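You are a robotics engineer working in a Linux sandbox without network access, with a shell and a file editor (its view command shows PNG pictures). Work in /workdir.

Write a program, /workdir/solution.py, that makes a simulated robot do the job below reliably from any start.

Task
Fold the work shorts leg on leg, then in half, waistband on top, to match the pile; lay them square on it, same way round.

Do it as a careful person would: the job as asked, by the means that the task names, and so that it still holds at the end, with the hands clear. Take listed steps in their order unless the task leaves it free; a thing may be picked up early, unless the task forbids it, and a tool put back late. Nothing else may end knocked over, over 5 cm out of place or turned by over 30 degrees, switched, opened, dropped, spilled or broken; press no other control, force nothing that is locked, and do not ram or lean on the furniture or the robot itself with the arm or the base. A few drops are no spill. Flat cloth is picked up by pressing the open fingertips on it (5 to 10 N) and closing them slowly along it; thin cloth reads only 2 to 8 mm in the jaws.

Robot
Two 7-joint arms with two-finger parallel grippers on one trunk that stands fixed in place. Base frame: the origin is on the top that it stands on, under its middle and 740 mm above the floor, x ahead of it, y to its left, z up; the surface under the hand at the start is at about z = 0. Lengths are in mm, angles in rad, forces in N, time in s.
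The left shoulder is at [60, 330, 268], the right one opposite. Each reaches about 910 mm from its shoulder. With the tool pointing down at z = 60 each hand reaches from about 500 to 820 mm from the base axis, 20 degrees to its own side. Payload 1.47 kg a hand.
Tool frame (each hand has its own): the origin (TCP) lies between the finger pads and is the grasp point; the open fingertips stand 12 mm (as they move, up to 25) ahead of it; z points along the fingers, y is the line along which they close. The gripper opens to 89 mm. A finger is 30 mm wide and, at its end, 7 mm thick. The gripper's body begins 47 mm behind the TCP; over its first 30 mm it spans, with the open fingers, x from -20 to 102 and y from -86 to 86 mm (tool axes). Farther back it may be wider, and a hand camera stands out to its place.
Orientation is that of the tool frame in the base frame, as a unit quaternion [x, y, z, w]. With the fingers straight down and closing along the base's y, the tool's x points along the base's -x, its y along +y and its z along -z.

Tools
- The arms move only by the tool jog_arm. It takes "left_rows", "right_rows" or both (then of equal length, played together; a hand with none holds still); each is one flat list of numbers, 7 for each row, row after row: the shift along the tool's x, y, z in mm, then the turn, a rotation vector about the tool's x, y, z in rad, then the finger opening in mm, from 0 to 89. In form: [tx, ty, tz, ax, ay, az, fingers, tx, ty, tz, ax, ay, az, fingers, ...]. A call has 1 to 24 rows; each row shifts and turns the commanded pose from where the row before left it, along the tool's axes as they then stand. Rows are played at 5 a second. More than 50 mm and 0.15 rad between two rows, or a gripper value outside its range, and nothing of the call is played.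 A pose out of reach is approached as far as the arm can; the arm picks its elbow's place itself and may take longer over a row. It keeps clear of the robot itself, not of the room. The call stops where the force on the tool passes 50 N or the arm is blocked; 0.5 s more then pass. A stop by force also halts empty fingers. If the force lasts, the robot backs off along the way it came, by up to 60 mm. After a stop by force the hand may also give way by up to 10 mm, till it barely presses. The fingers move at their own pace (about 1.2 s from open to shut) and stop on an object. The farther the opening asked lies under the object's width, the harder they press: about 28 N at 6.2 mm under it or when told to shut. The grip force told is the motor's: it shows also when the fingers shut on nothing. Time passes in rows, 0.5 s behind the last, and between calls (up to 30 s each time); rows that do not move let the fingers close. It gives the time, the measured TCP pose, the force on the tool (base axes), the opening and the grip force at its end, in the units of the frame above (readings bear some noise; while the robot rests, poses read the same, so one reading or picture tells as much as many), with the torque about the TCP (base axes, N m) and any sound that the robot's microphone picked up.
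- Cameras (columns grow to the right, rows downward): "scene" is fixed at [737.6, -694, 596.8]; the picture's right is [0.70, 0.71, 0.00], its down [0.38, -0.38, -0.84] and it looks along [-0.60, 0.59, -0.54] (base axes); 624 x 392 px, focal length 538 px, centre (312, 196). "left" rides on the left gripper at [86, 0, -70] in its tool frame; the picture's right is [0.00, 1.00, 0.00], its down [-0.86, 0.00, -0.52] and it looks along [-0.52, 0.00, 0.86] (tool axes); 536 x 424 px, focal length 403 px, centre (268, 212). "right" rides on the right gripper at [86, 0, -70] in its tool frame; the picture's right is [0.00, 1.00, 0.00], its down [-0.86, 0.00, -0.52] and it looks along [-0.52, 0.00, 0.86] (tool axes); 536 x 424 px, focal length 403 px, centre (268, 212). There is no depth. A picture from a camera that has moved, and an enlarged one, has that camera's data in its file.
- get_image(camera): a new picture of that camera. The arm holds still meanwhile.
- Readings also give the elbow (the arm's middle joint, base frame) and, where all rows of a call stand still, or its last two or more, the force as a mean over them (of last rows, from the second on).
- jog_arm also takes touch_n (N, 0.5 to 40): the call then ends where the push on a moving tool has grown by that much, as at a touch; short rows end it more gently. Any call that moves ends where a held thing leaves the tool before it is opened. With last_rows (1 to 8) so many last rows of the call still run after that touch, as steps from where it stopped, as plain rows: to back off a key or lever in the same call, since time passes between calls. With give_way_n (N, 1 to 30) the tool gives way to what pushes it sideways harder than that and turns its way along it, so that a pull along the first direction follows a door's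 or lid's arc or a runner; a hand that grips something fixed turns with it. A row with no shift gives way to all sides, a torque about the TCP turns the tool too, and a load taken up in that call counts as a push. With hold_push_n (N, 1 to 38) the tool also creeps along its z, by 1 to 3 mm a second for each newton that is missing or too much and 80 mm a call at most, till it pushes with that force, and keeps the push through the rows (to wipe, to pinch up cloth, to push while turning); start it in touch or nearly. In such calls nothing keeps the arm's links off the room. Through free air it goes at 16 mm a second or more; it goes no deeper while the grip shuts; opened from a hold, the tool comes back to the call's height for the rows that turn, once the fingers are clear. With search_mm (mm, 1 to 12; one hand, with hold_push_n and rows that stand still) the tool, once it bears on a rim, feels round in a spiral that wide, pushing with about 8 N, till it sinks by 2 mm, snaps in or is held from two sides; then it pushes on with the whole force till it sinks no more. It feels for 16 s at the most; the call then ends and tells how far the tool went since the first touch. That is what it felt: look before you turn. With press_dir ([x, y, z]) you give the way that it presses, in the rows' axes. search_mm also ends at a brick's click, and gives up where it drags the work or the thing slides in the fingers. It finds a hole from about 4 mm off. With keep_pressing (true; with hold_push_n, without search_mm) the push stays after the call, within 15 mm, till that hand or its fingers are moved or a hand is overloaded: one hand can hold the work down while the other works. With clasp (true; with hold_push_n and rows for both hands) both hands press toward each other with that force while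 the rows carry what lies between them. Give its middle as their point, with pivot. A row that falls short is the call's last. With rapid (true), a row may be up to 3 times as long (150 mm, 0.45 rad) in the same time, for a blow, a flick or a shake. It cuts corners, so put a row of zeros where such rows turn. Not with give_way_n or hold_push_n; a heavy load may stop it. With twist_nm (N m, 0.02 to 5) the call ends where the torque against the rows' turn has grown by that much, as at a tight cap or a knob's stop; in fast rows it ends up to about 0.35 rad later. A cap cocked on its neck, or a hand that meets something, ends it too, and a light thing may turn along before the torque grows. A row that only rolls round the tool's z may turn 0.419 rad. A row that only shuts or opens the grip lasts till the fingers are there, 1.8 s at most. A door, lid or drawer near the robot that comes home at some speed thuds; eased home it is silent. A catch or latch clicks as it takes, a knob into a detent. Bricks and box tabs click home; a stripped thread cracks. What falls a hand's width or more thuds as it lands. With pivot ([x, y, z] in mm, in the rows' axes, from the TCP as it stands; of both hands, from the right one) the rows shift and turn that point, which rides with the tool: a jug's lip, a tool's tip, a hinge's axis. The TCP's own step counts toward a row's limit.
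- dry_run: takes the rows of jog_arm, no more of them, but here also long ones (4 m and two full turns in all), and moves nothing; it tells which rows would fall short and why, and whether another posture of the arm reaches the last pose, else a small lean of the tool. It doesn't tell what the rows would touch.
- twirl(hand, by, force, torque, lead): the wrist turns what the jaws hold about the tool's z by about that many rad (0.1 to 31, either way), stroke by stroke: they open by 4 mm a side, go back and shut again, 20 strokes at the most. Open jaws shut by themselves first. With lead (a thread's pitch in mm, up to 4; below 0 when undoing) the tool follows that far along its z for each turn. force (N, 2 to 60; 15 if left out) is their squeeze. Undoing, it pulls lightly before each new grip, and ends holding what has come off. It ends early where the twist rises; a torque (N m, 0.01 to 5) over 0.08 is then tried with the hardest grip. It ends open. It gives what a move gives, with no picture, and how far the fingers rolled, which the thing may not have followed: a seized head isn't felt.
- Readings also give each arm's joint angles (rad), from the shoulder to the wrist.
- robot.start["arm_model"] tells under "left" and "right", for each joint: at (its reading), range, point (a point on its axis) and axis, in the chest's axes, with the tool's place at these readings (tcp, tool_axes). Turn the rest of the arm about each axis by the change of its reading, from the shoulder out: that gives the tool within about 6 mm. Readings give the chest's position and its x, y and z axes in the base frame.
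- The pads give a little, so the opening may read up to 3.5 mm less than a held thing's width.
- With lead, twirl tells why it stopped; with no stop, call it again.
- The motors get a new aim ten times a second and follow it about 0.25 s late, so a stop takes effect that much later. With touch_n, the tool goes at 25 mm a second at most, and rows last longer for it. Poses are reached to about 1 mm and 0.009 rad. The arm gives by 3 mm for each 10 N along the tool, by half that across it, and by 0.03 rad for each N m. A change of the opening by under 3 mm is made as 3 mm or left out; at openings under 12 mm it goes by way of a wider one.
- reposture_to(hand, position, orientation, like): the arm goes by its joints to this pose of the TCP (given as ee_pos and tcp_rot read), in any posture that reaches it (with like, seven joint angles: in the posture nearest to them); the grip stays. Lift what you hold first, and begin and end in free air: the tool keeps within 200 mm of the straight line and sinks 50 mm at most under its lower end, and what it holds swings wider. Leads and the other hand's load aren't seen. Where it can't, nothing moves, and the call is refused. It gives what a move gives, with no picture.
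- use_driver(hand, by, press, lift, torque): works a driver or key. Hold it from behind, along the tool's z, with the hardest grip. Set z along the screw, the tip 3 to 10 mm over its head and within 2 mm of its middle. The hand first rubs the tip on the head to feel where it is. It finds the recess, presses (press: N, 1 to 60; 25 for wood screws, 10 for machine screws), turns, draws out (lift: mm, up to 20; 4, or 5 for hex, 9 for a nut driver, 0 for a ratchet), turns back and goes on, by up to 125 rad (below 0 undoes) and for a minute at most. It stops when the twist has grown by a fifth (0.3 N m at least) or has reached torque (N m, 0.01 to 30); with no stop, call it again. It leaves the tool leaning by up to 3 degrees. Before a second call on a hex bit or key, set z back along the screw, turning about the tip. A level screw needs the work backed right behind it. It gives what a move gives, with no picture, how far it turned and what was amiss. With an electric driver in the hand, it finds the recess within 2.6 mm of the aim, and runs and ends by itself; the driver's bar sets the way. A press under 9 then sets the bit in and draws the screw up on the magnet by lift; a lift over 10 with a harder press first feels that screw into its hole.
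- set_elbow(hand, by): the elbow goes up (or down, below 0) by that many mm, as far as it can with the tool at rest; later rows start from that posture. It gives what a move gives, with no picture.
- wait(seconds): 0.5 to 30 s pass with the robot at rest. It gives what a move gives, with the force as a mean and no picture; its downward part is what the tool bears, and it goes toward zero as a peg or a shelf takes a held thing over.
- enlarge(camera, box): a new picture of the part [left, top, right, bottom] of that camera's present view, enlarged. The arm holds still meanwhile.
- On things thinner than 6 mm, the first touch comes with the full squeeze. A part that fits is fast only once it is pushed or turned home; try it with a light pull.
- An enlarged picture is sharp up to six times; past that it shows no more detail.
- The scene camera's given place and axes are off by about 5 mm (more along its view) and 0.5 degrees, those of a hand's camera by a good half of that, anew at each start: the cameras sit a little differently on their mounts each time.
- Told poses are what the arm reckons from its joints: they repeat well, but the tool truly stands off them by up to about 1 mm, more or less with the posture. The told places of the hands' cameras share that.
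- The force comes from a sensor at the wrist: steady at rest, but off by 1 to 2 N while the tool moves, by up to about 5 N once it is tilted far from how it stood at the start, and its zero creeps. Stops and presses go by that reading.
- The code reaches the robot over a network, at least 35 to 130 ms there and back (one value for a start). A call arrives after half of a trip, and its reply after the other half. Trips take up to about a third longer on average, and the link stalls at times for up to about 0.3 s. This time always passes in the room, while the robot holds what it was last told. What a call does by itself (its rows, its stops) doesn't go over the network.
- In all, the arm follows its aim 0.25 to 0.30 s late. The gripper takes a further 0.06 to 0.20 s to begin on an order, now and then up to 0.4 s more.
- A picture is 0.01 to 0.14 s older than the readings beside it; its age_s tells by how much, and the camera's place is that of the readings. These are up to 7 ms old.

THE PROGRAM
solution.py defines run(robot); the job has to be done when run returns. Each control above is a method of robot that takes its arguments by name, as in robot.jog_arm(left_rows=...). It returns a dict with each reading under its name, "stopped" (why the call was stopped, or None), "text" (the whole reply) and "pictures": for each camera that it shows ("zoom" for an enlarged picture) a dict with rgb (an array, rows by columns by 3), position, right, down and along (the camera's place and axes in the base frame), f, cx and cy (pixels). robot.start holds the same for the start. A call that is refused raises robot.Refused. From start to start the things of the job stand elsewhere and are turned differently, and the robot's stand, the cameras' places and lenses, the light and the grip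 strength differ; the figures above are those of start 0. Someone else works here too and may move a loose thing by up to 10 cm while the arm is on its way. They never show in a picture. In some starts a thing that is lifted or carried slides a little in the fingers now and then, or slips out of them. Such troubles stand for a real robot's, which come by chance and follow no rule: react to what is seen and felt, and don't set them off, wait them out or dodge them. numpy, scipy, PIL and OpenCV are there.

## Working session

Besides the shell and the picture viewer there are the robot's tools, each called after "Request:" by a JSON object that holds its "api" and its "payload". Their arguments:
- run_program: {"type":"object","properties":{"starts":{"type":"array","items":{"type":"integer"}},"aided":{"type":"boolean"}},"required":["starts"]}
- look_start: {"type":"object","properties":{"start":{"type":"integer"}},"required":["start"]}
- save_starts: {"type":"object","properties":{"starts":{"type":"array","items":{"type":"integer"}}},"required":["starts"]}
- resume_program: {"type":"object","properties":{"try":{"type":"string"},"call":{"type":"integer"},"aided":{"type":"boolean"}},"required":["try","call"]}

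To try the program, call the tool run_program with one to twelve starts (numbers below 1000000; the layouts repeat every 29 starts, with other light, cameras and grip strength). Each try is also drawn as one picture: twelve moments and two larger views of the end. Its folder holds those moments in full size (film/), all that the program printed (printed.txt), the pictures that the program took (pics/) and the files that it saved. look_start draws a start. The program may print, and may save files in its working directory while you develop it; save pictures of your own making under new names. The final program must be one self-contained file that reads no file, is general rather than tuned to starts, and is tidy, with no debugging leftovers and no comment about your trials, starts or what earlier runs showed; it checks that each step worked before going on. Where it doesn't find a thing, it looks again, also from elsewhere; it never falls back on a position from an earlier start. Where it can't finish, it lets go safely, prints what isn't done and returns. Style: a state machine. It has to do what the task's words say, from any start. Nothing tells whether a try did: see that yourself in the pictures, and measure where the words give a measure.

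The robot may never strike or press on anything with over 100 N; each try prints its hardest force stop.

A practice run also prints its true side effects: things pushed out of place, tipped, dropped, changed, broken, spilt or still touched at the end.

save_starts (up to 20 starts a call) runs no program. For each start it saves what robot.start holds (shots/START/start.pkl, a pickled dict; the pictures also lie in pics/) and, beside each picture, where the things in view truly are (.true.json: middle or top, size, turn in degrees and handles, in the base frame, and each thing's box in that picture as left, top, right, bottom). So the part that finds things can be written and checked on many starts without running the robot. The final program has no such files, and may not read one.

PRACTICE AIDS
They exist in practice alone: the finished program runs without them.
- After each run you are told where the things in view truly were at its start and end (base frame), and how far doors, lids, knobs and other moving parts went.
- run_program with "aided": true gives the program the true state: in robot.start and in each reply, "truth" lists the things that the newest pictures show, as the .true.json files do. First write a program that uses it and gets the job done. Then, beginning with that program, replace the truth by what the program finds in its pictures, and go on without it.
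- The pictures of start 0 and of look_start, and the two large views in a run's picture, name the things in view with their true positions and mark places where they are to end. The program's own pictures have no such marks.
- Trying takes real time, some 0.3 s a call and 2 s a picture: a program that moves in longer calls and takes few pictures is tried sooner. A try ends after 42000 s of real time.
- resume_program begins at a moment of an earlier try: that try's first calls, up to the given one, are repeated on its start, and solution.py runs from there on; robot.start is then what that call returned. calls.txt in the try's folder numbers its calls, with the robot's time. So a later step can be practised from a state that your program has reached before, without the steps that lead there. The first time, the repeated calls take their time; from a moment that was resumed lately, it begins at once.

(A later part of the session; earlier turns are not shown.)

```bash
cd /workdir && cat src/3_plan.py
```

```text
# ---------------------------------------------------------------- where to work

FOLD = 272.0                     # from the waist to the second fold
FOLD_GRIPS = {"right": 28.0, "left": 240.0}
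INSET = 22.0
HEM_RUN, WAIST_RUN = 360.0, 465.0    # how far the hands draw the shorts along the table


class Site:
    """The table and the pile on it; rates places by how many mm they lack."""

    def __init__(self, table, pile):
        self.table = depth_in(table)
        self.set_pile(pile)
        spots = CELLS[::10, ::10][(self.table[::10, ::10] > 10.0) & (CELLS[::10, ::10, 0] > 40.0)]
        spots = spots[(radius("left", spots) < 850.0) & (radius("right", spots) < 850.0)]
        turns = np.radians(np.arange(0.0, 360.0, 10.0))
        self.lanes = Frame(np.repeat(spots, len(turns), 0), np.tile(turns, len(spots)))

    def set_pile(self, frame):
        self.pile = frame
        self.off_pile = -depth_in(filled(frame(*PIECE.T)) | filled(frame(*(PIECE + (16.0, -20.0)).T)))

    def floor(self, points):
        """The height of what a hand finds under it there."""
        return np.where(lookup(self.off_pile, points) < 35.0, 32.0, 0.0)

    def hand_cost(self, hand, points, farthest=690.0):
        far = radius(hand, points)
        return (lack(far, 205.0) + lack(farthest, far) + lack(radius(other(hand), points), 200.0)
                + lack(norm(points), 135.0) + lack(points[..., 0], 70.0))

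    def pinch_cost(self, hand, points):
        return (self.hand_cost(hand, points) + lack(lookup(self.table, points), 25.0)
                + 0.5 * np.minimum(lack(lookup(self.off_pile, points), 60.0), 90.0))

    def cloth_cost(self, points):
        """For points all over the cloth, on the first axis."""
        robot = lack(np.minimum(radius("left", points), radius("right", points)), 80.0) + lack(norm(points), 80.0)
        over = lack(lookup(self.table, points), 5.0)
        return (robot.max(0) + 0.6 * over.mean(0) + lack(110.0, over.max(0))
                + 2.5 * np.minimum(lack(lookup(self.off_pile, points), 20.0), 100.0).mean(0))

    @staticmethod
    def crossing(left, right):
        return lack(clearance(raised(left, 30.0), raised(right, 30.0)), 170.0)

    def pair_cost(self, left, right):
        return self.pinch_cost("left", left) + self.pinch_cost("right", right) + self.crossing(left, right)

    def choose(self, rough, fine):
        """The best lane: rough rates all of them, fine adds to that for the better ones."""
        cost = rough(self.lanes)
        good = np.argsort(cost)[:1500]
        lanes = Frame(self.lanes.origin[good], self.lanes.turn[good])
        cost = cost[good] + fine(lanes)
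        best = np.argmin(cost)
        return Frame(lanes.origin[best], lanes.turn[best]), cost[best]

    def drag_cost(self, lanes, ends, run, rim):
        """The hands, at ends across the lane, draw the cloth with that rim along it to its origin."""
        points = np.vstack([rim, (rim[::2] + rim.mean(0)) / 2])
        cost = self.cloth_cost(lanes(points[:, :1], points[:, 1:]))
        for hand, across in ends.items():
            end, start = lanes(0.0, across), lanes(-run, across)
            cost += (self.hand_cost(hand, end, 740.0) + self.hand_cost(hand, start, 760.0)
                     + self.hand_cost(hand, (start + end) / 2, 760.0)
                     + lack(lookup(self.table, end), 30.0) + 0.1 * self.floor(end))
        return cost

    def spread_lane(self, span, by_waist):
        """Where to draw the shorts down from two corners; the left hand goes on the lane's right."""
        ends = {hand: -SIDE[hand] * span / 2 for hand in HANDS}
        run, depth, half = (WAIST_RUN, LENGTH - INSET, HEM) if by_waist else (HEM_RUN, HEM_RUN - 20.0, WAIST + 15.0)
        rim = outline(np.array([(0, -span / 2), (0, span / 2), (-depth, half), (-depth, -half)]), 90.0)

        def next_grips(lanes):
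            if by_waist:
                return lanes(INSET - SEAM_INSET, 0.0), lanes(INSET - depth, 0.0)
            return lanes(INSET - depth, INSET - half), lanes(INSET - depth, half - INSET)

        def rough(lanes):
            a, b = next_grips(lanes)
            either = [self.pinch_cost("left", p) + self.pinch_cost("right", q) for p, q in ((a, b), (b, a))]
            in_view = lack(lookup(self.off_pile, lanes(-CROTCH - 40.0, 0.0)), 60.0) + lack(lookup(self.off_pile, b), 60.0)
            return self.drag_cost(lanes, ends, run, rim) + 1.5 * np.minimum(*either) + in_view

        def fine(lanes):
            a, b = next_grips(lanes)
            return (sum(self.crossing(*(lanes(along, ends[hand]) for hand in HANDS)) for along in (0.0, -run))
                    + np.minimum(self.pair_cost(a, b), self.pair_cost(b, a)) + 8.0 * abs(wrap(lanes.turn - np.pi)))

        return self.choose(rough, fine)

    def legs_lane(self, waist_hand):
        """Where to draw the shorts down from their seam; the waist lies on the lane's right."""
        reach = LENGTH / 2 - INSET
        ends = {waist_hand: -reach, other(waist_hand): reach}
        rim = outline(np.column_stack([-PATTERN[:, 0], PATTERN[:, 1] - LENGTH / 2]), 90.0)

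        def grips(lanes):
            return [lanes(-FOLD_GRIPS[hand], FOLD - LENGTH / 2) for hand in HANDS]

        def rough(lanes):
            return (self.drag_cost(lanes, ends, HEM + 20.0, rim)
                    + sum(self.hand_cost(hand, lanes(35.0, ends[hand]), 760.0) for hand in HANDS)
                    + lack(lookup(self.table, lanes(-HEM, reach)), -20.0)
                    + 1.5 * sum(self.pinch_cost(hand, p) for hand, p in zip(HANDS, grips(lanes)))
                    + 60.0 * lack(np.sin(lanes.turn + np.pi), -0.1))

        def fine(lanes):
            return 1.5 * self.crossing(*grips(lanes)) + sum(
                self.crossing(*(lanes(along, ends[hand]) for hand in HANDS)) for along in (0.0, -HEM))

        return self.choose(rough, fine)

    def hanging_spot(self):
        """Where both hands reach high, well over the table."""
        spots = self.lanes.origin
        far = np.maximum(radius("left", spots), radius("right", spots))
        return spots[np.argmin(lack(465.0, far) + 0.5 * lack(lookup(self.table, spots), 200.0) + lack(spots[:, 0], 360.0))]

    def head_for(self, hand, stations):
        """The hand's head at the first of the stations that both hands pass, with the jaws square to their span."""
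        def cost(head):
            total = 0.0
            for at in stations:
                now = head + course(at) - course(stations[0])
                camera = at[hand] + 100.0 * unit(now)
                total += (400.0 * lack(2.75, abs(now - bearing(hand, at[hand]))) + lack(norm(camera), 150.0)
                          + lack(radius(hand, camera), 190.0) + 0.5 * lack(norm(camera - at[other(hand)]), 220.0)
                          + lack(640.0, radius(hand, at[hand])) * lack(np.cos(now - bearing(hand, at[hand])), 0.3))
            return total + 3.0 * abs(head - SIDE[hand] * QUARTER)

        return min(course(stations[0]) + np.pi * np.arange(-2, 2), key=cost)

    def passing_place(self, middle, half):
        """The place nearest to middle at which both hands, half to either side of it, have room."""
        shifts = np.stack(np.meshgrid(*[np.arange(-150.0, 151.0, 25.0)] * 2), -1).reshape(-1, 2)
        left, right = middle + shifts + half, middle + shifts - half
        cost = self.hand_cost("left", left, 760.0) + self.hand_cost("right", right, 760.0) + self.crossing(left, right)
        return middle + shifts[np.argmin(cost + 0.3 * norm(shifts))]


def course(at):
    """The bearing from the right hand to the left one."""
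    return QUARTER + wrap(angle_of(at["left"][:2] - at["right"][:2]) - QUARTER)
```

```bash
cd /workdir && cat src/4_job.py
```

```text
# ---------------------------------------------------------------- handling cloth

TOP = 880.0                      # the height of the hand that the shorts hang from
HIGH_VIEW, CLOSE_VIEW = 740.0, 560.0
CORNER_PINCH, DEEP_PINCH = 56.0, 74.0
WAIST_HOLD = 2 * WAIST + 30.0    # hands nearer than this may hold the waistband


class Hands(Arms):
    """Looking, pinching, carrying and laying down."""

    def __init__(self, robot):
        super().__init__(robot)
        self.site = None
        self.tints = {hand: 0.43 for hand in HANDS}

    def picture(self, hand):
        picture = dict(self.robot.get_image(camera=hand)["pictures"][hand])
        picture.update({key: np.array(picture[key], float) for key in ("position", "right", "down", "along")})
        picture["tint"] = self.tints[hand] = cloth_tint(picture) or self.tints[hand]
        return picture

    def rise(self):
        low = [hand for hand in HANDS if self.at[hand][2] < 170.0]
        if low:
            self.go({hand: [carrying(hand, raised(self.at[hand], 200.0), self.at[hand][3])] for hand in low})

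    def look(self, points, height=HIGH_VIEW):
        """A picture from above that shows these points."""
        points = np.atleast_2d(points)
        shifts = np.stack(np.meshgrid(*[np.arange(-120.0, 121.0, 40.0)] * 2), -1).reshape(-1, 2)
        views = [(hand, looking(hand, points.mean(0) + shift, height), shift) for hand in HANDS for shift in shifts
                 if abs(bearing(hand, points.mean(0) + shift)) < 1.5]
        hand, p, _ = max(views, key=lambda v: min(view_margin(v[1], points), 0.07) - 1e-4 * norm(v[2])
                         - 0.3 * (norm(v[1][4:]) - CAMERA_TILT) - 2e-5 * radius(v[0], v[1]))
        self.rise()
        self.jaws = {side: OPEN for side in HANDS}
        self.travel({hand: p, other(hand): parked(other(hand))})
        return self.picture(hand)

    def sweep(self, strokes):
        """Presses the fingertips on the cloth and closes them along it, from one opening to another."""
        self.go({hand: [pose(raised(self.at[hand], 5.0), self.at[hand][3], self.at[hand][4:])] for hand in strokes},
                step=5.0, touch_n=3.0)
        jaws = {hand: [wide] * 4 + [*np.linspace(wide, max(narrow, 14.0), 8)[1:], narrow, narrow]
                for hand, (wide, narrow) in strokes.items()}
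        self.play({hand: [self.at[hand]] * len(jaws[hand]) for hand in strokes}, jaws=jaws, hold_push_n=7.0)
        self.jaws.update({hand: narrow for hand, (_, narrow) in strokes.items()})

    def pinch(self, grips, heads, opening, gaps=(), heap=0.0):
        """Pinches up the cloth; where a hand stands over a gap in it, that is drawn shut first."""
        def above(z, hands=grips):
            return {hand: [carrying(hand, raised(grips[hand], z + self.site.floor(grips[hand])), heads[hand])]
                    for hand in hands}

        self.rise()
        self.jaws.update({hand: OPEN if hand in gaps else opening for hand in grips})
        self.travel({hand: above(150.0 + heap)[hand][0] if hand in grips else parked(hand) for hand in HANDS})
        self.must(above(52.0 + heap))
        for hand, gap in dict(gaps).items():
            self.sweep({hand: (OPEN, OPEN - gap)})
            self.go(above(42.0, [hand]))
            self.must(above(48.0, [hand]))
            self.set_jaws([hand], opening)
        self.sweep({hand: (self.jaws[hand], 0.0) for hand in grips})
        self.confirm_hold(grips)

    def pair(self, middle, turn, span, z, wish=(0.0, 0.0)):
        """Both hands' poses round middle; they turn along with the cloth between them."""
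        return {hand: carrying(hand, raised(middle + SIDE[hand] * unit(turn) * span / 2, z),
                               self.at[hand][3] + turn - course(self.at), wish) for hand in HANDS}

    def follow(self, pairs, step=40.0):
        self.must({hand: [p[hand] for p in pairs] for hand in HANDS}, step)

    def middle(self):
        return (self.at["left"][:2] + self.at["right"][:2]) / 2

    def lift(self, z):
        levels = np.linspace(self.at["left"][2], z, 5)[1:]
        self.follow([self.pair(self.middle(), course(self.at), norm(self.span()), level) for level in levels], 30.0)

    def carry(self, middle, turn, span, z):
        start = np.array([*self.middle(), course(self.at), norm(self.span()), self.at["left"][2]])
        stations = np.linspace(start, [*middle, turn, span, z], 7)[1:]
        for s in stations[:-1]:
            s[:2] = self.site.passing_place(s[:2], unit(s[2]) * s[3] / 2)
        self.follow([self.pair(s[:2], *s[2:]) for s in stations])

    def tighten(self, widest, pull):
        """Draws the hands apart till the cloth pulls with that force, or they are that far apart."""
        def part(by):
            shift = self.span() / norm(self.span()) * by / 2
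            return {hand: [moved(self.at[hand], SIDE[hand] * shift)] for hand in HANDS}

        self.wait(0.5)
        slack = min(self.tension(), 3.0)
        self.go(part(lack(norm(self.span()), widest)), step=5.0, touch_n=3.0)
        for _ in range(4):
            missing = pull - self.tension() + slack
            by = min(np.clip(1.5 * missing, -12.0, 12.0), widest - norm(self.span()))
            if abs(by) < 3.0:
                break
            self.go(part(by), step=5.0)

    def lay(self, lane, ends, hang, run, floor=0.0, lean=0.0):
        """Lowers the cloth, which hangs that deep, while drawing it run mm along the lane; lets go at its origin."""
        at = {hand: lane(0.0, ends[hand]) for hand in HANDS}
        middle, turn, span = (at["left"] + at["right"]) / 2, course(at), norm(self.span())
        low = max(floor, *(self.site.floor(p) for p in at.values())) + 34.0
        back, z = -unit(lane.turn), floor + hang

        def station(behind, height):
            wish = back * lean * np.clip(1.0 - behind / 200.0, 0.0, 1.0)
            return self.pair(middle + back * behind, turn, span, height, wish)

        self.carry(middle + back * (run + 15.0), turn, span, z + 65.0)
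        self.wait(0.6)
        slope = np.linspace((run - 90.0, z - 50.0), (40.0, max(z - run + 65.0, low + 35.0)), 5)
        self.follow([station(run, z)] + [station(*s) for s in slope] + [station(30.0, low + 25.0)], 25.0)
        self.follow([station(12.0, low + 3.0), station(0.0, low)], 10.0)
        self.let_go()

    def let_go(self):
        hands = sorted(self.holding)
        self.set_jaws(hands, 44.0)
        self.go({hand: [moved(self.at[hand], (0.0, 0.0, 15.0) - 25.0 * axes_of(self.at[hand])[:, 2])] for hand in hands}, 15.0)
        self.rise()

    def take(self, grips, lane, ends, hang, run, opening=CORNER_PINCH, gaps=()):
        """Pinches the cloth with both hands, so that they can go on to that lane, and lifts it."""
        stations = [grips] + [{hand: lane(along, ends[hand]) for hand in HANDS} for along in (-run, 0.0)]
        heads = {hand: self.site.head_for(hand, stations) for hand in HANDS}
        self.pinch(grips, heads, opening, gaps)
        self.lift(min(hang + 70.0, 400.0))

    def find_low_corner(self, holder, swing):
        """Lets the shorts hang from the holder, and looks at their end from the side with the other hand."""
        taker, spot = other(holder), self.site.hanging_spot()
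        head = bearing(holder, spot)
        self.jaws[taker] = OPEN
        if self.at[holder][2] < 400.0:
            self.must({holder: [carrying(holder, raised(self.at[holder], 420.0), self.at[holder][3])]})
        self.travel({holder: carrying(holder, raised(spot - 30.0 * unit(head), TOP), head),
                     taker: facing(taker, raised(spot, 250.0), 420.0, swing)})
        self.wait(1.0)
        pictures = [self.picture(taker)]
        end = hanging_end(pictures[0])
        aim = pictures[0]["position"] + 420.0 * end[0] if end else raised(spot, 420.0)
        for side in (1.0, -1.0):
            point = raised(aim + side * 35.0 * pictures[0]["right"], np.clip(aim[2], 170.0, 420.0) + side * 20.0)
            self.must({taker: [facing(taker, point, 400.0, swing)]})
            pictures.append(self.picture(taker))
        corners = [lowest_corner(main, [p for p in pictures if p is not main]) for main in pictures[:0:-1]]
        corners = [c for c in corners if c is not None and norm(c[:2] - spot) < 230.0]
        if not corners or norm(corners[0] - corners[-1]) > 35.0 and abs(corners[0][2] - corners[-1][2]) > 20.0:
            raise Setback("no low corner is seen")
        return corners[0]

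    def grab(self, hand, point):
        """Takes a hanging corner from the side."""
        at = facing(hand, point, 0.0)
        forward = raised(at[4:] / norm(at[4:]), 0.0)
        at[:3] = point + 8.0 * forward
        self.jaws[hand] = 80.0
        self.must({hand: [moved(at, (0.0, 0.0, -25.0) - 110.0 * forward)]})
        self.must({hand: [at]}, 25.0)
        self.set_jaws([hand], 0.0)
        self.confirm_hold([hand])

    def level_out(self, span):
        """Brings the upper hand down and the lower one up, side by side over the table."""
        spot = self.site.hanging_spot()
        goals = {hand: carrying(hand, raised(spot + (20.0, SIDE[hand] * span / 2), 540.0), SIDE[hand] * QUARTER)
                 for hand in HANDS}
        halfway = {hand: (self.at[hand] + goals[hand]) / 2 for hand in HANDS}
        for hand, p in halfway.items():
            halfway[hand] = carrying(hand, p[:3] + (0.0, SIDE[hand] * 0.15 * span, 0.0), p[3], p[4:])
        self.follow([halfway, goals])


# ---------------------------------------------------------------- the job

class Job:
    """The state machine: each state is a method that returns the next one."""

    VISITS = 14

    def __init__(self, robot):
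        self.robot, self.hands = robot, Hands(robot)
        self.site = self.lane = self.shorts = self.unknown = self.seam = None
        self.grabs = self.spreads = 0
        self.hang_length = self.span = 0.0
        self.pictures, self.setbacks = [], Counter()

    def run(self):
        state, visits = self.survey, Counter()
        while state:
            visits[state] += 1
            if visits[state] > self.VISITS:
                return self.give_up(state.__name__)
            try:
                state = state()
            except (Setback, self.robot.Refused) as trouble:
                print("%s: %s" % (state.__name__, trouble))
                self.setbacks[state.__name__] += 1
                state = self.recover

    def cloth_in(self, blue):
        """Notes which cells show the shorts, and which ones can't tell."""
        self.unknown = np.isnan(blue) | (self.site.off_pile < 6.0)
        cloth = (blue > CLOTH_BLUE) & ~self.unknown & (self.site.table > -40.0) & (norm(CELLS) > 70.0)
        labels, _ = ndimage.label(ndimage.binary_opening(cloth, iterations=2))
        cores = np.unique(labels[depth_in(cloth) > 24.0])
        self.shorts = np.isin(labels, cores[cores > 0])

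    def view(self, points, height=HIGH_VIEW):
        """Looks at the shorts round these points, from further places till their edges there are seen."""
        wanted = np.any([norm(CELLS - point) < 70.0 for point in points], 0)
        blue, self.pictures = np.full(CELLS.shape[:2], np.nan), []
        for _ in range(3):
            self.pictures.append(self.hands.look(points, height))
            blue = np.where(np.isnan(blue), plan_view(self.pictures[-1:], 8.0), blue)
            self.cloth_in(blue)
            hidden = largest(ndimage.binary_dilation(self.shorts, iterations=2) & np.isnan(blue) & wanted)
            if hidden.sum() < 20:
                break
            points = CELLS[hidden][::10]
        if not self.shorts.any():
            raise Setback("the shorts are not where they were laid")

    def survey(self):
        """Finds the table, the pile and the shorts."""
        hands = self.hands
        hands.rise()
        hands.jaws = {hand: OPEN for hand in HANDS}
        hands.travel({hand: looking(hand, np.array([390.0, SIDE[hand] * 390.0]), HIGH_VIEW) for hand in HANDS})
        pictures = [hands.picture(hand) for hand in HANDS] + [hands.look(np.array([(90.0, 0.0), (560.0, 0.0)]))]
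        blue = plan_view(pictures, 25.0)
        wood = np.fmin.reduce([plan_view([p], 0.0) for p in pictures]) < WOOD_BLUE
        table = hull(largest(ndimage.binary_opening(wood | (blue > CLOTH_BLUE), iterations=4)))
        pile, share = find_pile((blue > CLOTH_BLUE) & table)
        if share > 0.6:
            self.site = hands.site = Site(table, pile)
        elif self.site is None:
            raise Setback("the pile is not found")
        self.cloth_in(blue)
        return self.pick

    def pick(self):
        """Pinches a part of the shorts that juts out."""
        depth = depth_in(self.shorts)
        spots = CELLS[abs(depth - 22.0) < 2.0]
        if not len(spots):
            raise Setback("the shorts are not found")
        middle = CELLS[self.shorts].mean(0)
        costs = {hand: 4.0 * self.site.pinch_cost(hand, spots) - norm(spots - middle)
                 + 0.5 * lack(520.0, radius(hand, spots)) for hand in HANDS}
        hand = min(HANDS, key=lambda h: costs[h].min())
        spot = spots[np.argmin(costs[hand])]
        out = bearing(hand, spot)
        head = out + wrap(angle_of(spot - middle) + QUARTER - out, np.pi)
        self.hands.pinch({hand: spot}, {hand: head}, CORNER_PINCH, heap=45.0)
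        self.grabs = self.spreads = 0
        return self.hang

    def hang(self):
        """Takes the lowest corner of the hanging shorts; in the end each hand has one."""
        hands = self.hands
        holder, = hands.holding
        corner = hands.find_low_corner(holder, (0.0, -0.3, 0.2)[self.setbacks["hang"] % 3])
        length = norm(hands.at[holder][:3] - corner)
        hands.grab(other(holder), corner)
        self.grabs += 1
        hands.level_out(np.clip(0.7 * length, 230.0, 460.0))
        if self.grabs > 1 and length > 560.0 or self.grabs > 3 and length > 450.0:
            self.hang_length = length
            return self.spread_hung
        hands.set_jaws([holder], 70.0)
        return self.hang

    def spread_hung(self):
        """Stretches the shorts between the two corners and draws them down on the table."""
        self.hands.tighten(min(0.85 * self.hang_length, 540.0), 3.0)
        return self.spread()

    def lane_for(self, span):
        """The lane for shorts held that wide, the hands' places across it, how deep they hang and the hands' run."""
        by_waist = span < WAIST_HOLD
        lane, _ = self.site.spread_lane(span, by_waist)
        ends = {hand: -SIDE[hand] * span / 2 for hand in HANDS}
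        return (lane, ends, LENGTH - INSET, WAIST_RUN) if by_waist else (lane, ends, 440.0, HEM_RUN)

    def spread(self):
        self.span = norm(self.hands.span())
        self.lane, *way = self.lane_for(self.span)
        self.hands.lay(self.lane, *way)
        self.spreads += 1
        return self.read

    def read(self):
        """Sees whether the shorts lie open with the waist in front."""
        if self.span < WAIST_HOLD:
            self.view(self.lane([25, 25, 25, -250, -460, -460], [-190, 0, 190, 0, -90, 90]))
            self.seam = find_seam(self.pictures, self.shorts, self.unknown, self.lane)
            if self.seam:
                return self.fold_legs
            self.view(self.lane([-450, -450, -300, -300], [-290, 290, -290, 290]))
        else:
            self.view(self.lane([-400, -400, -280, -280, -450, 0], [-200, 200, -230, 230, 0, 0]))
        return self.turn_about if self.spreads < 5 else self.pick

    def turn_about(self):
        """Takes the two corners that trail and lets the shorts hang from those."""
        site, lane = self.site, self.lane
        shorts = self.shorts & (site.table > 0.0)
        a, b = (corner_grip(shorts, unit(lane.turn + np.pi + side * 0.7)) for side in (1, -1))
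        if norm(a - b) < 240.0:
            self.view(lane([0, 0], [-self.span / 2, self.span / 2]))
            held = [corner_grip(self.shorts, unit(lane.turn + side * 1.0)) for side in (1, -1)]
            a = corner_grip(shorts, -unit(lane.turn))
            b = max(held, key=lambda p: norm(p - a))
        elif norm(a - b) < WAIST_HOLD:
            # The pads are to cover the side seams, which hold front and back together.
            out = (a - b) / norm(a - b)
            a, b = a + 8.0 * out + 6.0 * unit(lane.turn), b - 8.0 * out + 6.0 * unit(lane.turn)
        left, right = min((a, b), (b, a), key=lambda pair: site.pair_cost(*pair))
        if norm(a - b) < 240.0 or site.pair_cost(left, right) > 110.0:
            return self.pick
        lane, ends, hang, run = self.lane_for(norm(a - b))
        self.hands.take({"left": left, "right": right}, lane, ends, hang, run)
        self.hands.carry(site.hanging_spot() + (30.0, 0.0), QUARTER, min(norm(a - b) - 15.0, 480.0), 530.0)
        self.hands.tighten(540.0, 9.0)
        return self.spread

    def fold_legs(self):
        """Lifts the shorts by their centre seam, so that leg hangs on leg, and draws them down."""
        waist, hems, gap = self.seam
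        plans = []
        for hand in HANDS:
            grips = {hand: waist, other(hand): hems}
            lane, cost = self.site.legs_lane(hand)
            plans.append((cost + 2.0 * self.site.pair_cost(grips["left"], grips["right"]), hand, grips, lane))
        _, hand, grips, self.lane = min(plans, key=lambda plan: plan[0])
        span = norm(waist - hems)
        ends = {hand: SEAM_INSET - LENGTH / 2, other(hand): SEAM_INSET - LENGTH / 2 + span}
        self.hands.take(grips, self.lane, ends, HEM, HEM + 15.0, DEEP_PINCH, {other(hand): gap})
        self.hands.tighten(span + 15.0, 3.0)
        self.hands.lay(self.lane, ends, HEM, HEM + 15.0, lean=0.4)
        return self.halve

    def halve(self):
        """Lifts the folded legs by their middle, so that they hang in half, and draws them down on the pile."""
        site, hands = self.site, self.hands
        self.refind_pile()
        self.view(self.lane(15.0 - PATTERN[:, 0], PATTERN[:, 1] - LENGTH / 2))
        rim = outline(PATTERN * (1, -1))
        legs = fit(depth_in(self.shorts), rim, Frame(self.lane(15.0, -LENGTH / 2), self.lane.turn + np.pi))
        self.legs = legs
        grips = {hand: legs(FOLD_GRIPS[hand], -FOLD) for hand in HANDS}
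        lane = Frame(site.pile(0.0, 15.0), site.pile.turn - QUARTER)
        hands.take(grips, lane, FOLD_GRIPS, FOLD, FOLD, DEEP_PINCH)
        hands.tighten(norm(grips["left"] - grips["right"]) + 6.0, 2.0)
        hands.lay(lane, FOLD_GRIPS, FOLD - 10.0, FOLD + 5.0, floor=32.0, lean=0.4)
        return self.check

    def refind_pile(self):
        near = self.site.pile(*PIECE.mean(0))
        pile, share = find_pile(plan_view([self.hands.look(self.site.pile(*PIECE.T), CLOSE_VIEW)], 28.0) > CLOTH_BLUE, near)
        if share > 0.6:
            self.site.set_pile(pile)

    def check(self):
        self.hands.look(self.site.pile(*PIECE.T), CLOSE_VIEW)
        return None

    def recover(self):
        """Goes on from what the hands still hold."""
        hands = self.hands
        hands.wait(0.5)
        if len(hands.holding) == 2:
            hands.level_out(np.clip(0.9 * norm(hands.span()), 230.0, 460.0))
            hands.set_jaws(["left"], 70.0)
        free = [hand for hand in HANDS if hand not in hands.holding]
        hands.set_jaws(free, OPEN)
        hands.rise()
        hands.travel({hand: parked(hand) for hand in free})
        return self.hang if hands.holding else self.survey

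    def give_up(self, step):
        print("Not done: the shorts are not folded on the pile; the step '%s' kept failing." % step)


def run(robot):
    Job(robot).run()
```

```bash
cd /workdir && cat dev/shim.py dev/xall.py dev/mk.sh dev/show.py dev/lib.py; cat runs/019_start27/say.txt | cut -c1-200
```

```text
# ================= development shim
import pickle, time, traceback
T0 = time.time()
LOG = []
def say(*a):
    with open("say.txt", "a") as f: f.write(" ".join(map(str, a)) + "\n")
def I(v): return np.round(np.asarray(v, float)).astype(int).tolist()
def S(v): return ",".join(map(str, I(v)))
class Spy:
    def __init__(s, r): s.r = r; s.start = r.start; s.Refused = r.Refused; s.tag = ""; s.truth = r.start.get("truth"); s.n = 0; s.last = r.start; s.fmax = 0
    def __getattr__(s, name):
        f = getattr(s.r, name)
        def call(**kw):
            s.n += 1
            r = f(**kw)
            if "left_ee_pos" in r:
                for h in HANDS:
                    a, b = s.last[h + "_width"], r[h + "_width"]
                    if a < 20 and b < a - 1.3: say(f"   ~{h[0]} #{s.n} w{a}>{b} z{r[h+'_ee_pos'][2]:.0f}")
                s.last = r
            if r.get("truth"): s.truth = r["truth"]
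            if name == "reposture_to": say(" ! reposture", kw["hand"], s.n, np.round(r[kw["hand"] + "_joint angles"], 1).tolist())
            if name == "jog_arm":
                for h in HANDS:
                    q = r[h + "_joint angles"]; wound = abs(q[0] + SIDE[h] * bearing(h, r[h + "_ee_pos"])) > 1.4
                    if wound and not s.__dict__.get("w" + h): say(" ! wound", h, s.n, S(r[h + "_ee_pos"]), np.round(q, 1).tolist())
                    s.__dict__["w" + h] = wound
            if name in ("get_image", "enlarge"):
                p = list(r["pictures"].values())[0]
                t = [x for x in r.get("truth") or [] if x["name"].startswith("blue")]
                LOG.append(dict(tag=s.tag, pic=p, truth=t[0] if t else None, all=r.get("truth"), call=s.n))
                pickle.dump(LOG, open("log.pkl", "wb"))
            elif name == "jog_arm":
                if r["stopped"] and "touch_n" not in kw: say(" ! stop", s.tag, s.n, r["stopped"][:110])
                if "out of reach" in r["text"]: say(" ! short", s.tag, s.n, [l for l in r["text"].split("\n") if "out of reach" in l][0].replace("hand out of reach, approached as far as the arm can", "")[:120], *[S(r[h + "_ee_pos"]) for h in HANDS])
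            return r
        return call
    def show(s, tag):
        L = s.last
        say(f"{tag} #{s.n} t{L['clock']:.0f}", *[f"{h[0]}{S(L[h+'_ee_pos'])} w{L[h+'_width']} F{norm(np.array(L[h+'_wrist_force'])):.0f}" for h in HANDS if L[h+'_width'] < 30])
    def keys(s):
        T = [t for t in s.truth or [] if t["name"].startswith("blue")]
        if not T or "own_corners" not in T[0]: return {}
        return dict(zip(["Oa", "Ob", "Wb", "Wa", "N"], np.array(T[0]["own_corners"] + [T[0]["neck"]])))
    def near(s, p):
        k = s.keys(); p = np.asarray(p)
        return " ".join(f"{n}:{d}" for d, n in sorted((int(norm(v[:len(p)] - p)), n) for n, v in k.items())[:2])
def hook(cls, name, before=None, after=None):
    f = getattr(cls, name)
    def g(self, *a, **k):
        if before: before(self, *a, **k)
        r = f(self, *a, **k)
        if after: after(self, r, *a, **k)
        return r
    g.__name__ = name
    setattr(cls, name, g)
def state_hook(name):
    def b(j): j.robot.tag = name; j.robot.show(name.upper())
    hook(Job, name, b)
for n in STATES: state_hook(n)
_print = print
def print(*a): say("PRINT", *a); _print(*a)
def note(**k): LOG[-1].setdefault("notes", {}).update(k); pickle.dump(LOG, open("log.pkl", "wb"))
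def scene(h, tag):
    old = h.robot.tag; h.robot.tag = tag; h.robot.get_image(camera="scene"); h.robot.tag = old
hook(Hands, "pinch", lambda h, g, *a, **k: say("  pinch", *[f"{n[0]}{S(p)} {h.robot.near(p)}" for n, p in g.items()]), lambda h, *a, **k: h.robot.show("  shut"))
hook(Hands, "find_low_corner", None, lambda h, r, holder, *a: say("  corner", None if r is None else f"{S(r)} {h.robot.near(r)} L{norm(h.at[holder][:3]-r):.0f}", "held", h.robot.near(h.at[holder][:3])))
hook(Hands, "grab", None, lambda h, *a: h.robot.show("  grab"))
hook(Hands, "tighten", None, lambda h, *a: say(f"  taut {norm(h.span()):.0f} T{h.tension():.1f}"))
hook(Hands, "lay", lambda h, lane, *a, **k: say(f"  lay {S(lane.origin)} {np.degrees(lane.turn):.0f}"))
hook(Hands, "let_go", lambda h: h.robot.show("  laid"))
def seen(j, *a):
    T = [t for t in j.robot.truth or [] if t["name"].startswith("blue")]
    say("  seen", T and T[0].get("lies_open"), *[n + S(v) for n, v in j.robot.keys().items()])
    note(shorts=np.packbits(j.shorts), unknown=np.packbits(j.unknown), lane=(j.lane.origin, j.lane.turn), pile=(j.site.pile.origin, j.site.pile.turn))
hook(Job, "view", None, seen)
hook(Job, "survey", None, lambda j, r: note(table=np.packbits(j.site.table > 0), pile=(j.site.pile.origin, j.site.pile.turn)))
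def run(robot):
    job = Job(Spy(robot))
    try: DEV(job)
    except Exception: say(traceback.format_exc()[-900:])
    job.robot.show("END"); say(f"real {time.time()-T0:.0f}")
class Late(Exception): pass
def guard(j):
    if j.robot.last["clock"] - j.robot.start["clock"] > LIMIT: raise Late()
LIMIT = 290
for n in ("survey", "pick", "hang", "turn_about"): hook(Job, n, guard)
def DEV(job):
    try: job.run()
    except Late: say("LATE")
hook(Hands, "let_go", lambda h: scene(h, "down"))
#!/bin/bash
# mk.sh final | mk.sh dev/xN.py (defines DEV(job))
cd /workdir
if [ "$1" = final ]; then cat src/[1-9]*.py > solution.py
else
 { cat src/[1-9]*.py; echo 'STATES = [n for n in "survey pick hang spread_hung spread read turn_about fold_legs halve stack check recover".split() if hasattr(Job, n)]'; cat dev/shim.py "$1"; } > solution.py
fi
python3 -c "import solution" && wc -l solution.py
import sys,pickle,glob; sys.path.insert(0,'/workdir/dev')
from base import *
# show.py cols scale tags(comma or all) dirs...
cols,sc,tags=int(sys.argv[1]),float(sys.argv[2]),sys.argv[3].split(',')
ims=[]
for d in sys.argv[4:]:
    for it in pickle.load(open(d+'/log.pkl','rb')):
        if tags!=['all'] and it['tag'] not in tags: continue
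        p=it['pic']; im=p['rgb'][:,:,::-1].copy(); t=it['truth']
        flip=p['down'][2]>0.3
        if flip: im=im[::-1,::-1].copy()
        if t:
            for n,x in zip(['Oa','Ob','Wb','Wa','N'],t['own_corners']+[t['neck']]):
                u=project(p,x)
                if flip: u=np.array(im.shape[1::-1])-u
                if np.abs(u).max()<5000:
                    u=tuple(int(v) for v in u); cv2.circle(im,u,3,(0,0,255),-1); cv2.putText(im,n,u,0,.6,(0,255,0),1)
        im=cv2.resize(im,None,fx=sc,fy=sc,interpolation=cv2.INTER_AREA)
        cv2.putText(im,d.split('start')[-1]+' '+it['tag'],(3,14),0,0.45,(0,255,255),1); ims.append(im)
H=max(i.shape[0] for i in ims);W=max(i.shape[1] for i in ims)
ims=[cv2.copyMakeBorder(i,0,H-i.shape[0],0,W-i.shape[1],0) for i in ims]
while len(ims)%cols: ims.append(np.zeros_like(ims[0]))
cv2.imwrite('/workdir/dev/a.png',np.vstack([np.hstack(ims[k:k+cols]) for k in range(0,len(ims),cols)]))
import sys,pickle,time,glob,json
exec(''.join(open(f).read() for f in sorted(glob.glob('/workdir/src/[1-9]*.py'))))
def load(d):
    L=pickle.load(open(f'/workdir/runs/{d}/log.pkl','rb'))
    for it in L:
        for k in ("position","right","down","along"): it['pic'][k]=np.array(it['pic'][k],float)
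    tint={}
    for it in L:
        p=it['pic']; key=(p['rgb'].shape,round(p['f'],2)); tint[key]=cloth_tint(p) or tint.get(key,.45); p['tint']=tint[key]
    return L
def keys(it):
    t=it['truth']
    return dict(zip(["Oa","Ob","Wb","Wa","N"],np.array(t["own_corners"]+[t["neck"]]))) if t else {}
def near(it,p): return " ".join(f"{n}:{d}" for d,n in sorted((int(norm(v[:len(p)]-p)),n) for n,v in keys(it).items())[:2])
def bits(b): return np.unpackbits(b)[:CELLS.shape[0]*CELLS.shape[1]].reshape(CELLS.shape[:2])>0
def mont(ims,cols,path='/workdir/dev/a.png'):
    H=max(i.shape[0] for i in ims);W=max(i.shape[1] for i in ims)
    ims=[cv2.copyMakeBorder(i,0,H-i.shape[0],0,W-i.shape[1],0) for i in ims]
    while len(ims)%cols: ims.append(np.zeros_like(ims[0]))
    cv2.imwrite(path,np.vstack([np.hstack(ims[k:k+cols]) for k in range(0,len(ims),cols)]))
def bgr(p): return p['rgb'][:,:,2::-1].copy()
def dot(im,p,x,col=(0,0,255),r=3): cv2.circle(im,tuple(int(round(v)) for v in project(p,x)),r,col,-1)
def line(im,p,X,col=(0,255,0)): cv2.polylines(im,[np.round(project(p,X)*8).astype(np.int32)],True,col,1,cv2.LINE_AA,3)
def text(im,t,y=14): cv2.putText(im,t,(3,y),0,0.45,(0,255,255),1)
SURVEY #0 t0
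PICK #6 t11
  pinch r332,-126 N:35 Ob:57
  shut #10 t26 r334,-124,41 w8.6 F8
HANG #10 t26 r334,-124,41 w8.6 F8
  corner 391,13,454 Oa:32 Ob:126 L433 held N:35 Wb:110
  grab #21 t48 l389,5,454 w4.3 F1 r340,-41,880 w7.0 F2
HANG #24 t56 l381,132,540 w4.3 F2
  corner 342,-48,240 Ob:27 Wb:101 L643 held Oa:40 Wa:454
  grab #35 t78 l341,2,880 w4.3 F3 r340,-40,239 w2.7 F0
SPREAD_HUNG #37 t84 l381,205,541 w4.3 F1 r381,-245,540 w2.7 F1
  taut 541 T0.9
SPREAD #39 t88 l381,250,541 w4.3 F1 r382,-290,540 w2.7 F1
  lay 260,-140 180
  laid #44 t100 l260,130,35 w4.3 F2 r260,-410,34 w2.7 F1
READ #47 t106
  seen 0.69 Oa250,161,6 Ob278,-434,15 Wb626,-301,-90 Wa585,28,1 N610,-109,-71
TURN_ABOUT #49 t111
  pinch l572,63 Wa:37 N:175 r572,-335 Wb:63 N:229
  shut #53 t127 l575,60,29 w9.8 F7 r574,-335,28 w5.1 F8
  taut 431 T7.7
SPREAD #59 t138 l389,196,529 w9.4 F8 r389,-235,530 w4.7 F8
  lay 260,-160 180
  laid #64 t150 l262,54,36 w9.4 F8 r260,-376,34 w4.3 F8
READ #67 t155
  seen 0.63 Oa523,95,2 Ob455,-455,6 Wb333,-323,16 Wa276,9,4 N299,-139,5
TURN_ABOUT #69 t158
  pinch l523,62 Oa:33 Wa:252 r476,-423 Ob:38 Wb:174
  shut #73 t177 l524,61,34 w7.4 F7 r477,-423,29 w3.9 F6
   ~l #74 w7.4>5.9 z396
  taut 539 T1.2
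SPREAD #77 t187 l390,249,530 w5.9 F2 r390,-290,530 w3.9 F2
  lay 260,-140 180
  laid #82 t199 l264,127,38 w6.6 F13 r261,-410,34 w3.9 F4
READ #85 t205
 ! wound left 86 251,610,330 [0.9, -1.4, -0.8, 2.1, -1.0, 2.2, 0.8]
  seen 0.65 Oa272,166,21 Ob273,-440,14 Wb591,-306,11 Wa531,29,1 N577,-115,2
TURN_ABOUT #87 t210
  pinch l546,30 Wa:15 N:147 r564,-291 Wb:30 N:176
 ! reposture left 88 [-0.9, -0.5, -0.0, 2.2, -0.0, 1.4, -0.3]
  shut #92 t232 l547,26,29 w6.2 F7 r566,-291,28 w10.1 F8
  taut 332 T8.0
SPREAD #97 t242 l389,146,531 w5.1 F8 r389,-186,529 w10.1 F8
  lay 160,20 150
  laid #103 t254 l244,163,66 w5.1 F8 r76,-124,65 w8.6 F7
READ #106 t260
  seen 0.86 Oa627,75,-68 Ob394,-384,1 Wb47,-97,20 Wa257,133,16 N142,63,13
FOLD_LEGS #108 t265
  pinch l176,48 N:37 Wa:117 r477,-125 Oa:249 Ob:271
 ! stop fold_legs 113 stopped in row 1 (right hand): the held thing left the tool; the commanded pose is now the measured one
 ! wound left 116 177,47,21 [-0.2, -0.6, 1.6, 2.7, 1.0, 0.7, -0.1]
  shut #117 t289 l178,47,28 w9.8 F7 r478,-125,28 w3.9 F7
  taut 362 T2.4
  lay 240,-120 200
   ~l #123 w9.8>5.1 z59
  laid #125 t306 l171,69,34 w5.1 F2 r296,-270,35 w4.3 F5
HALVE #128 t310
  seen 0.49 Oa537,-274,14 Ob519,-240,2 Wb318,156,4 Wa304,104,44 N139,104,16
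  pinch l445,-83 Ob:173 Oa:212 r242,-143 Wa:254 N:267
  shut #136 t340 l445,-85,31 w8.2 F8 r243,-142,31 w11.7 F8
   ~r #137 w11.7>7.4 z339
  taut 214 T2.3
  lay 457,202 6
  laid #144 t356 l431,442,67 w7.0 F5 r453,230,71 w8.2 F8
CHECK #147 t364
END #149 t366
real 3675
```

```bash
cd /workdir && python3 dev/show.py 4 0.7 read,down,halve,check runs/019_start27 runs/019_start23; ls runs/019_start27 runs/019_start27/film
```

```text
runs/019_start27:
calls.txt
film
film.png
log.pkl
pics
printed.txt
say.txt
solution.py

runs/019_start27/film:
00_0s.png
01_26s.png
02_48s.png
03_78s.png
04_101s.png
05_134s.png
06_150s.png
07_187s.png
08_223s.png
09_270s.png
10_306s.png
11_366s.png
```

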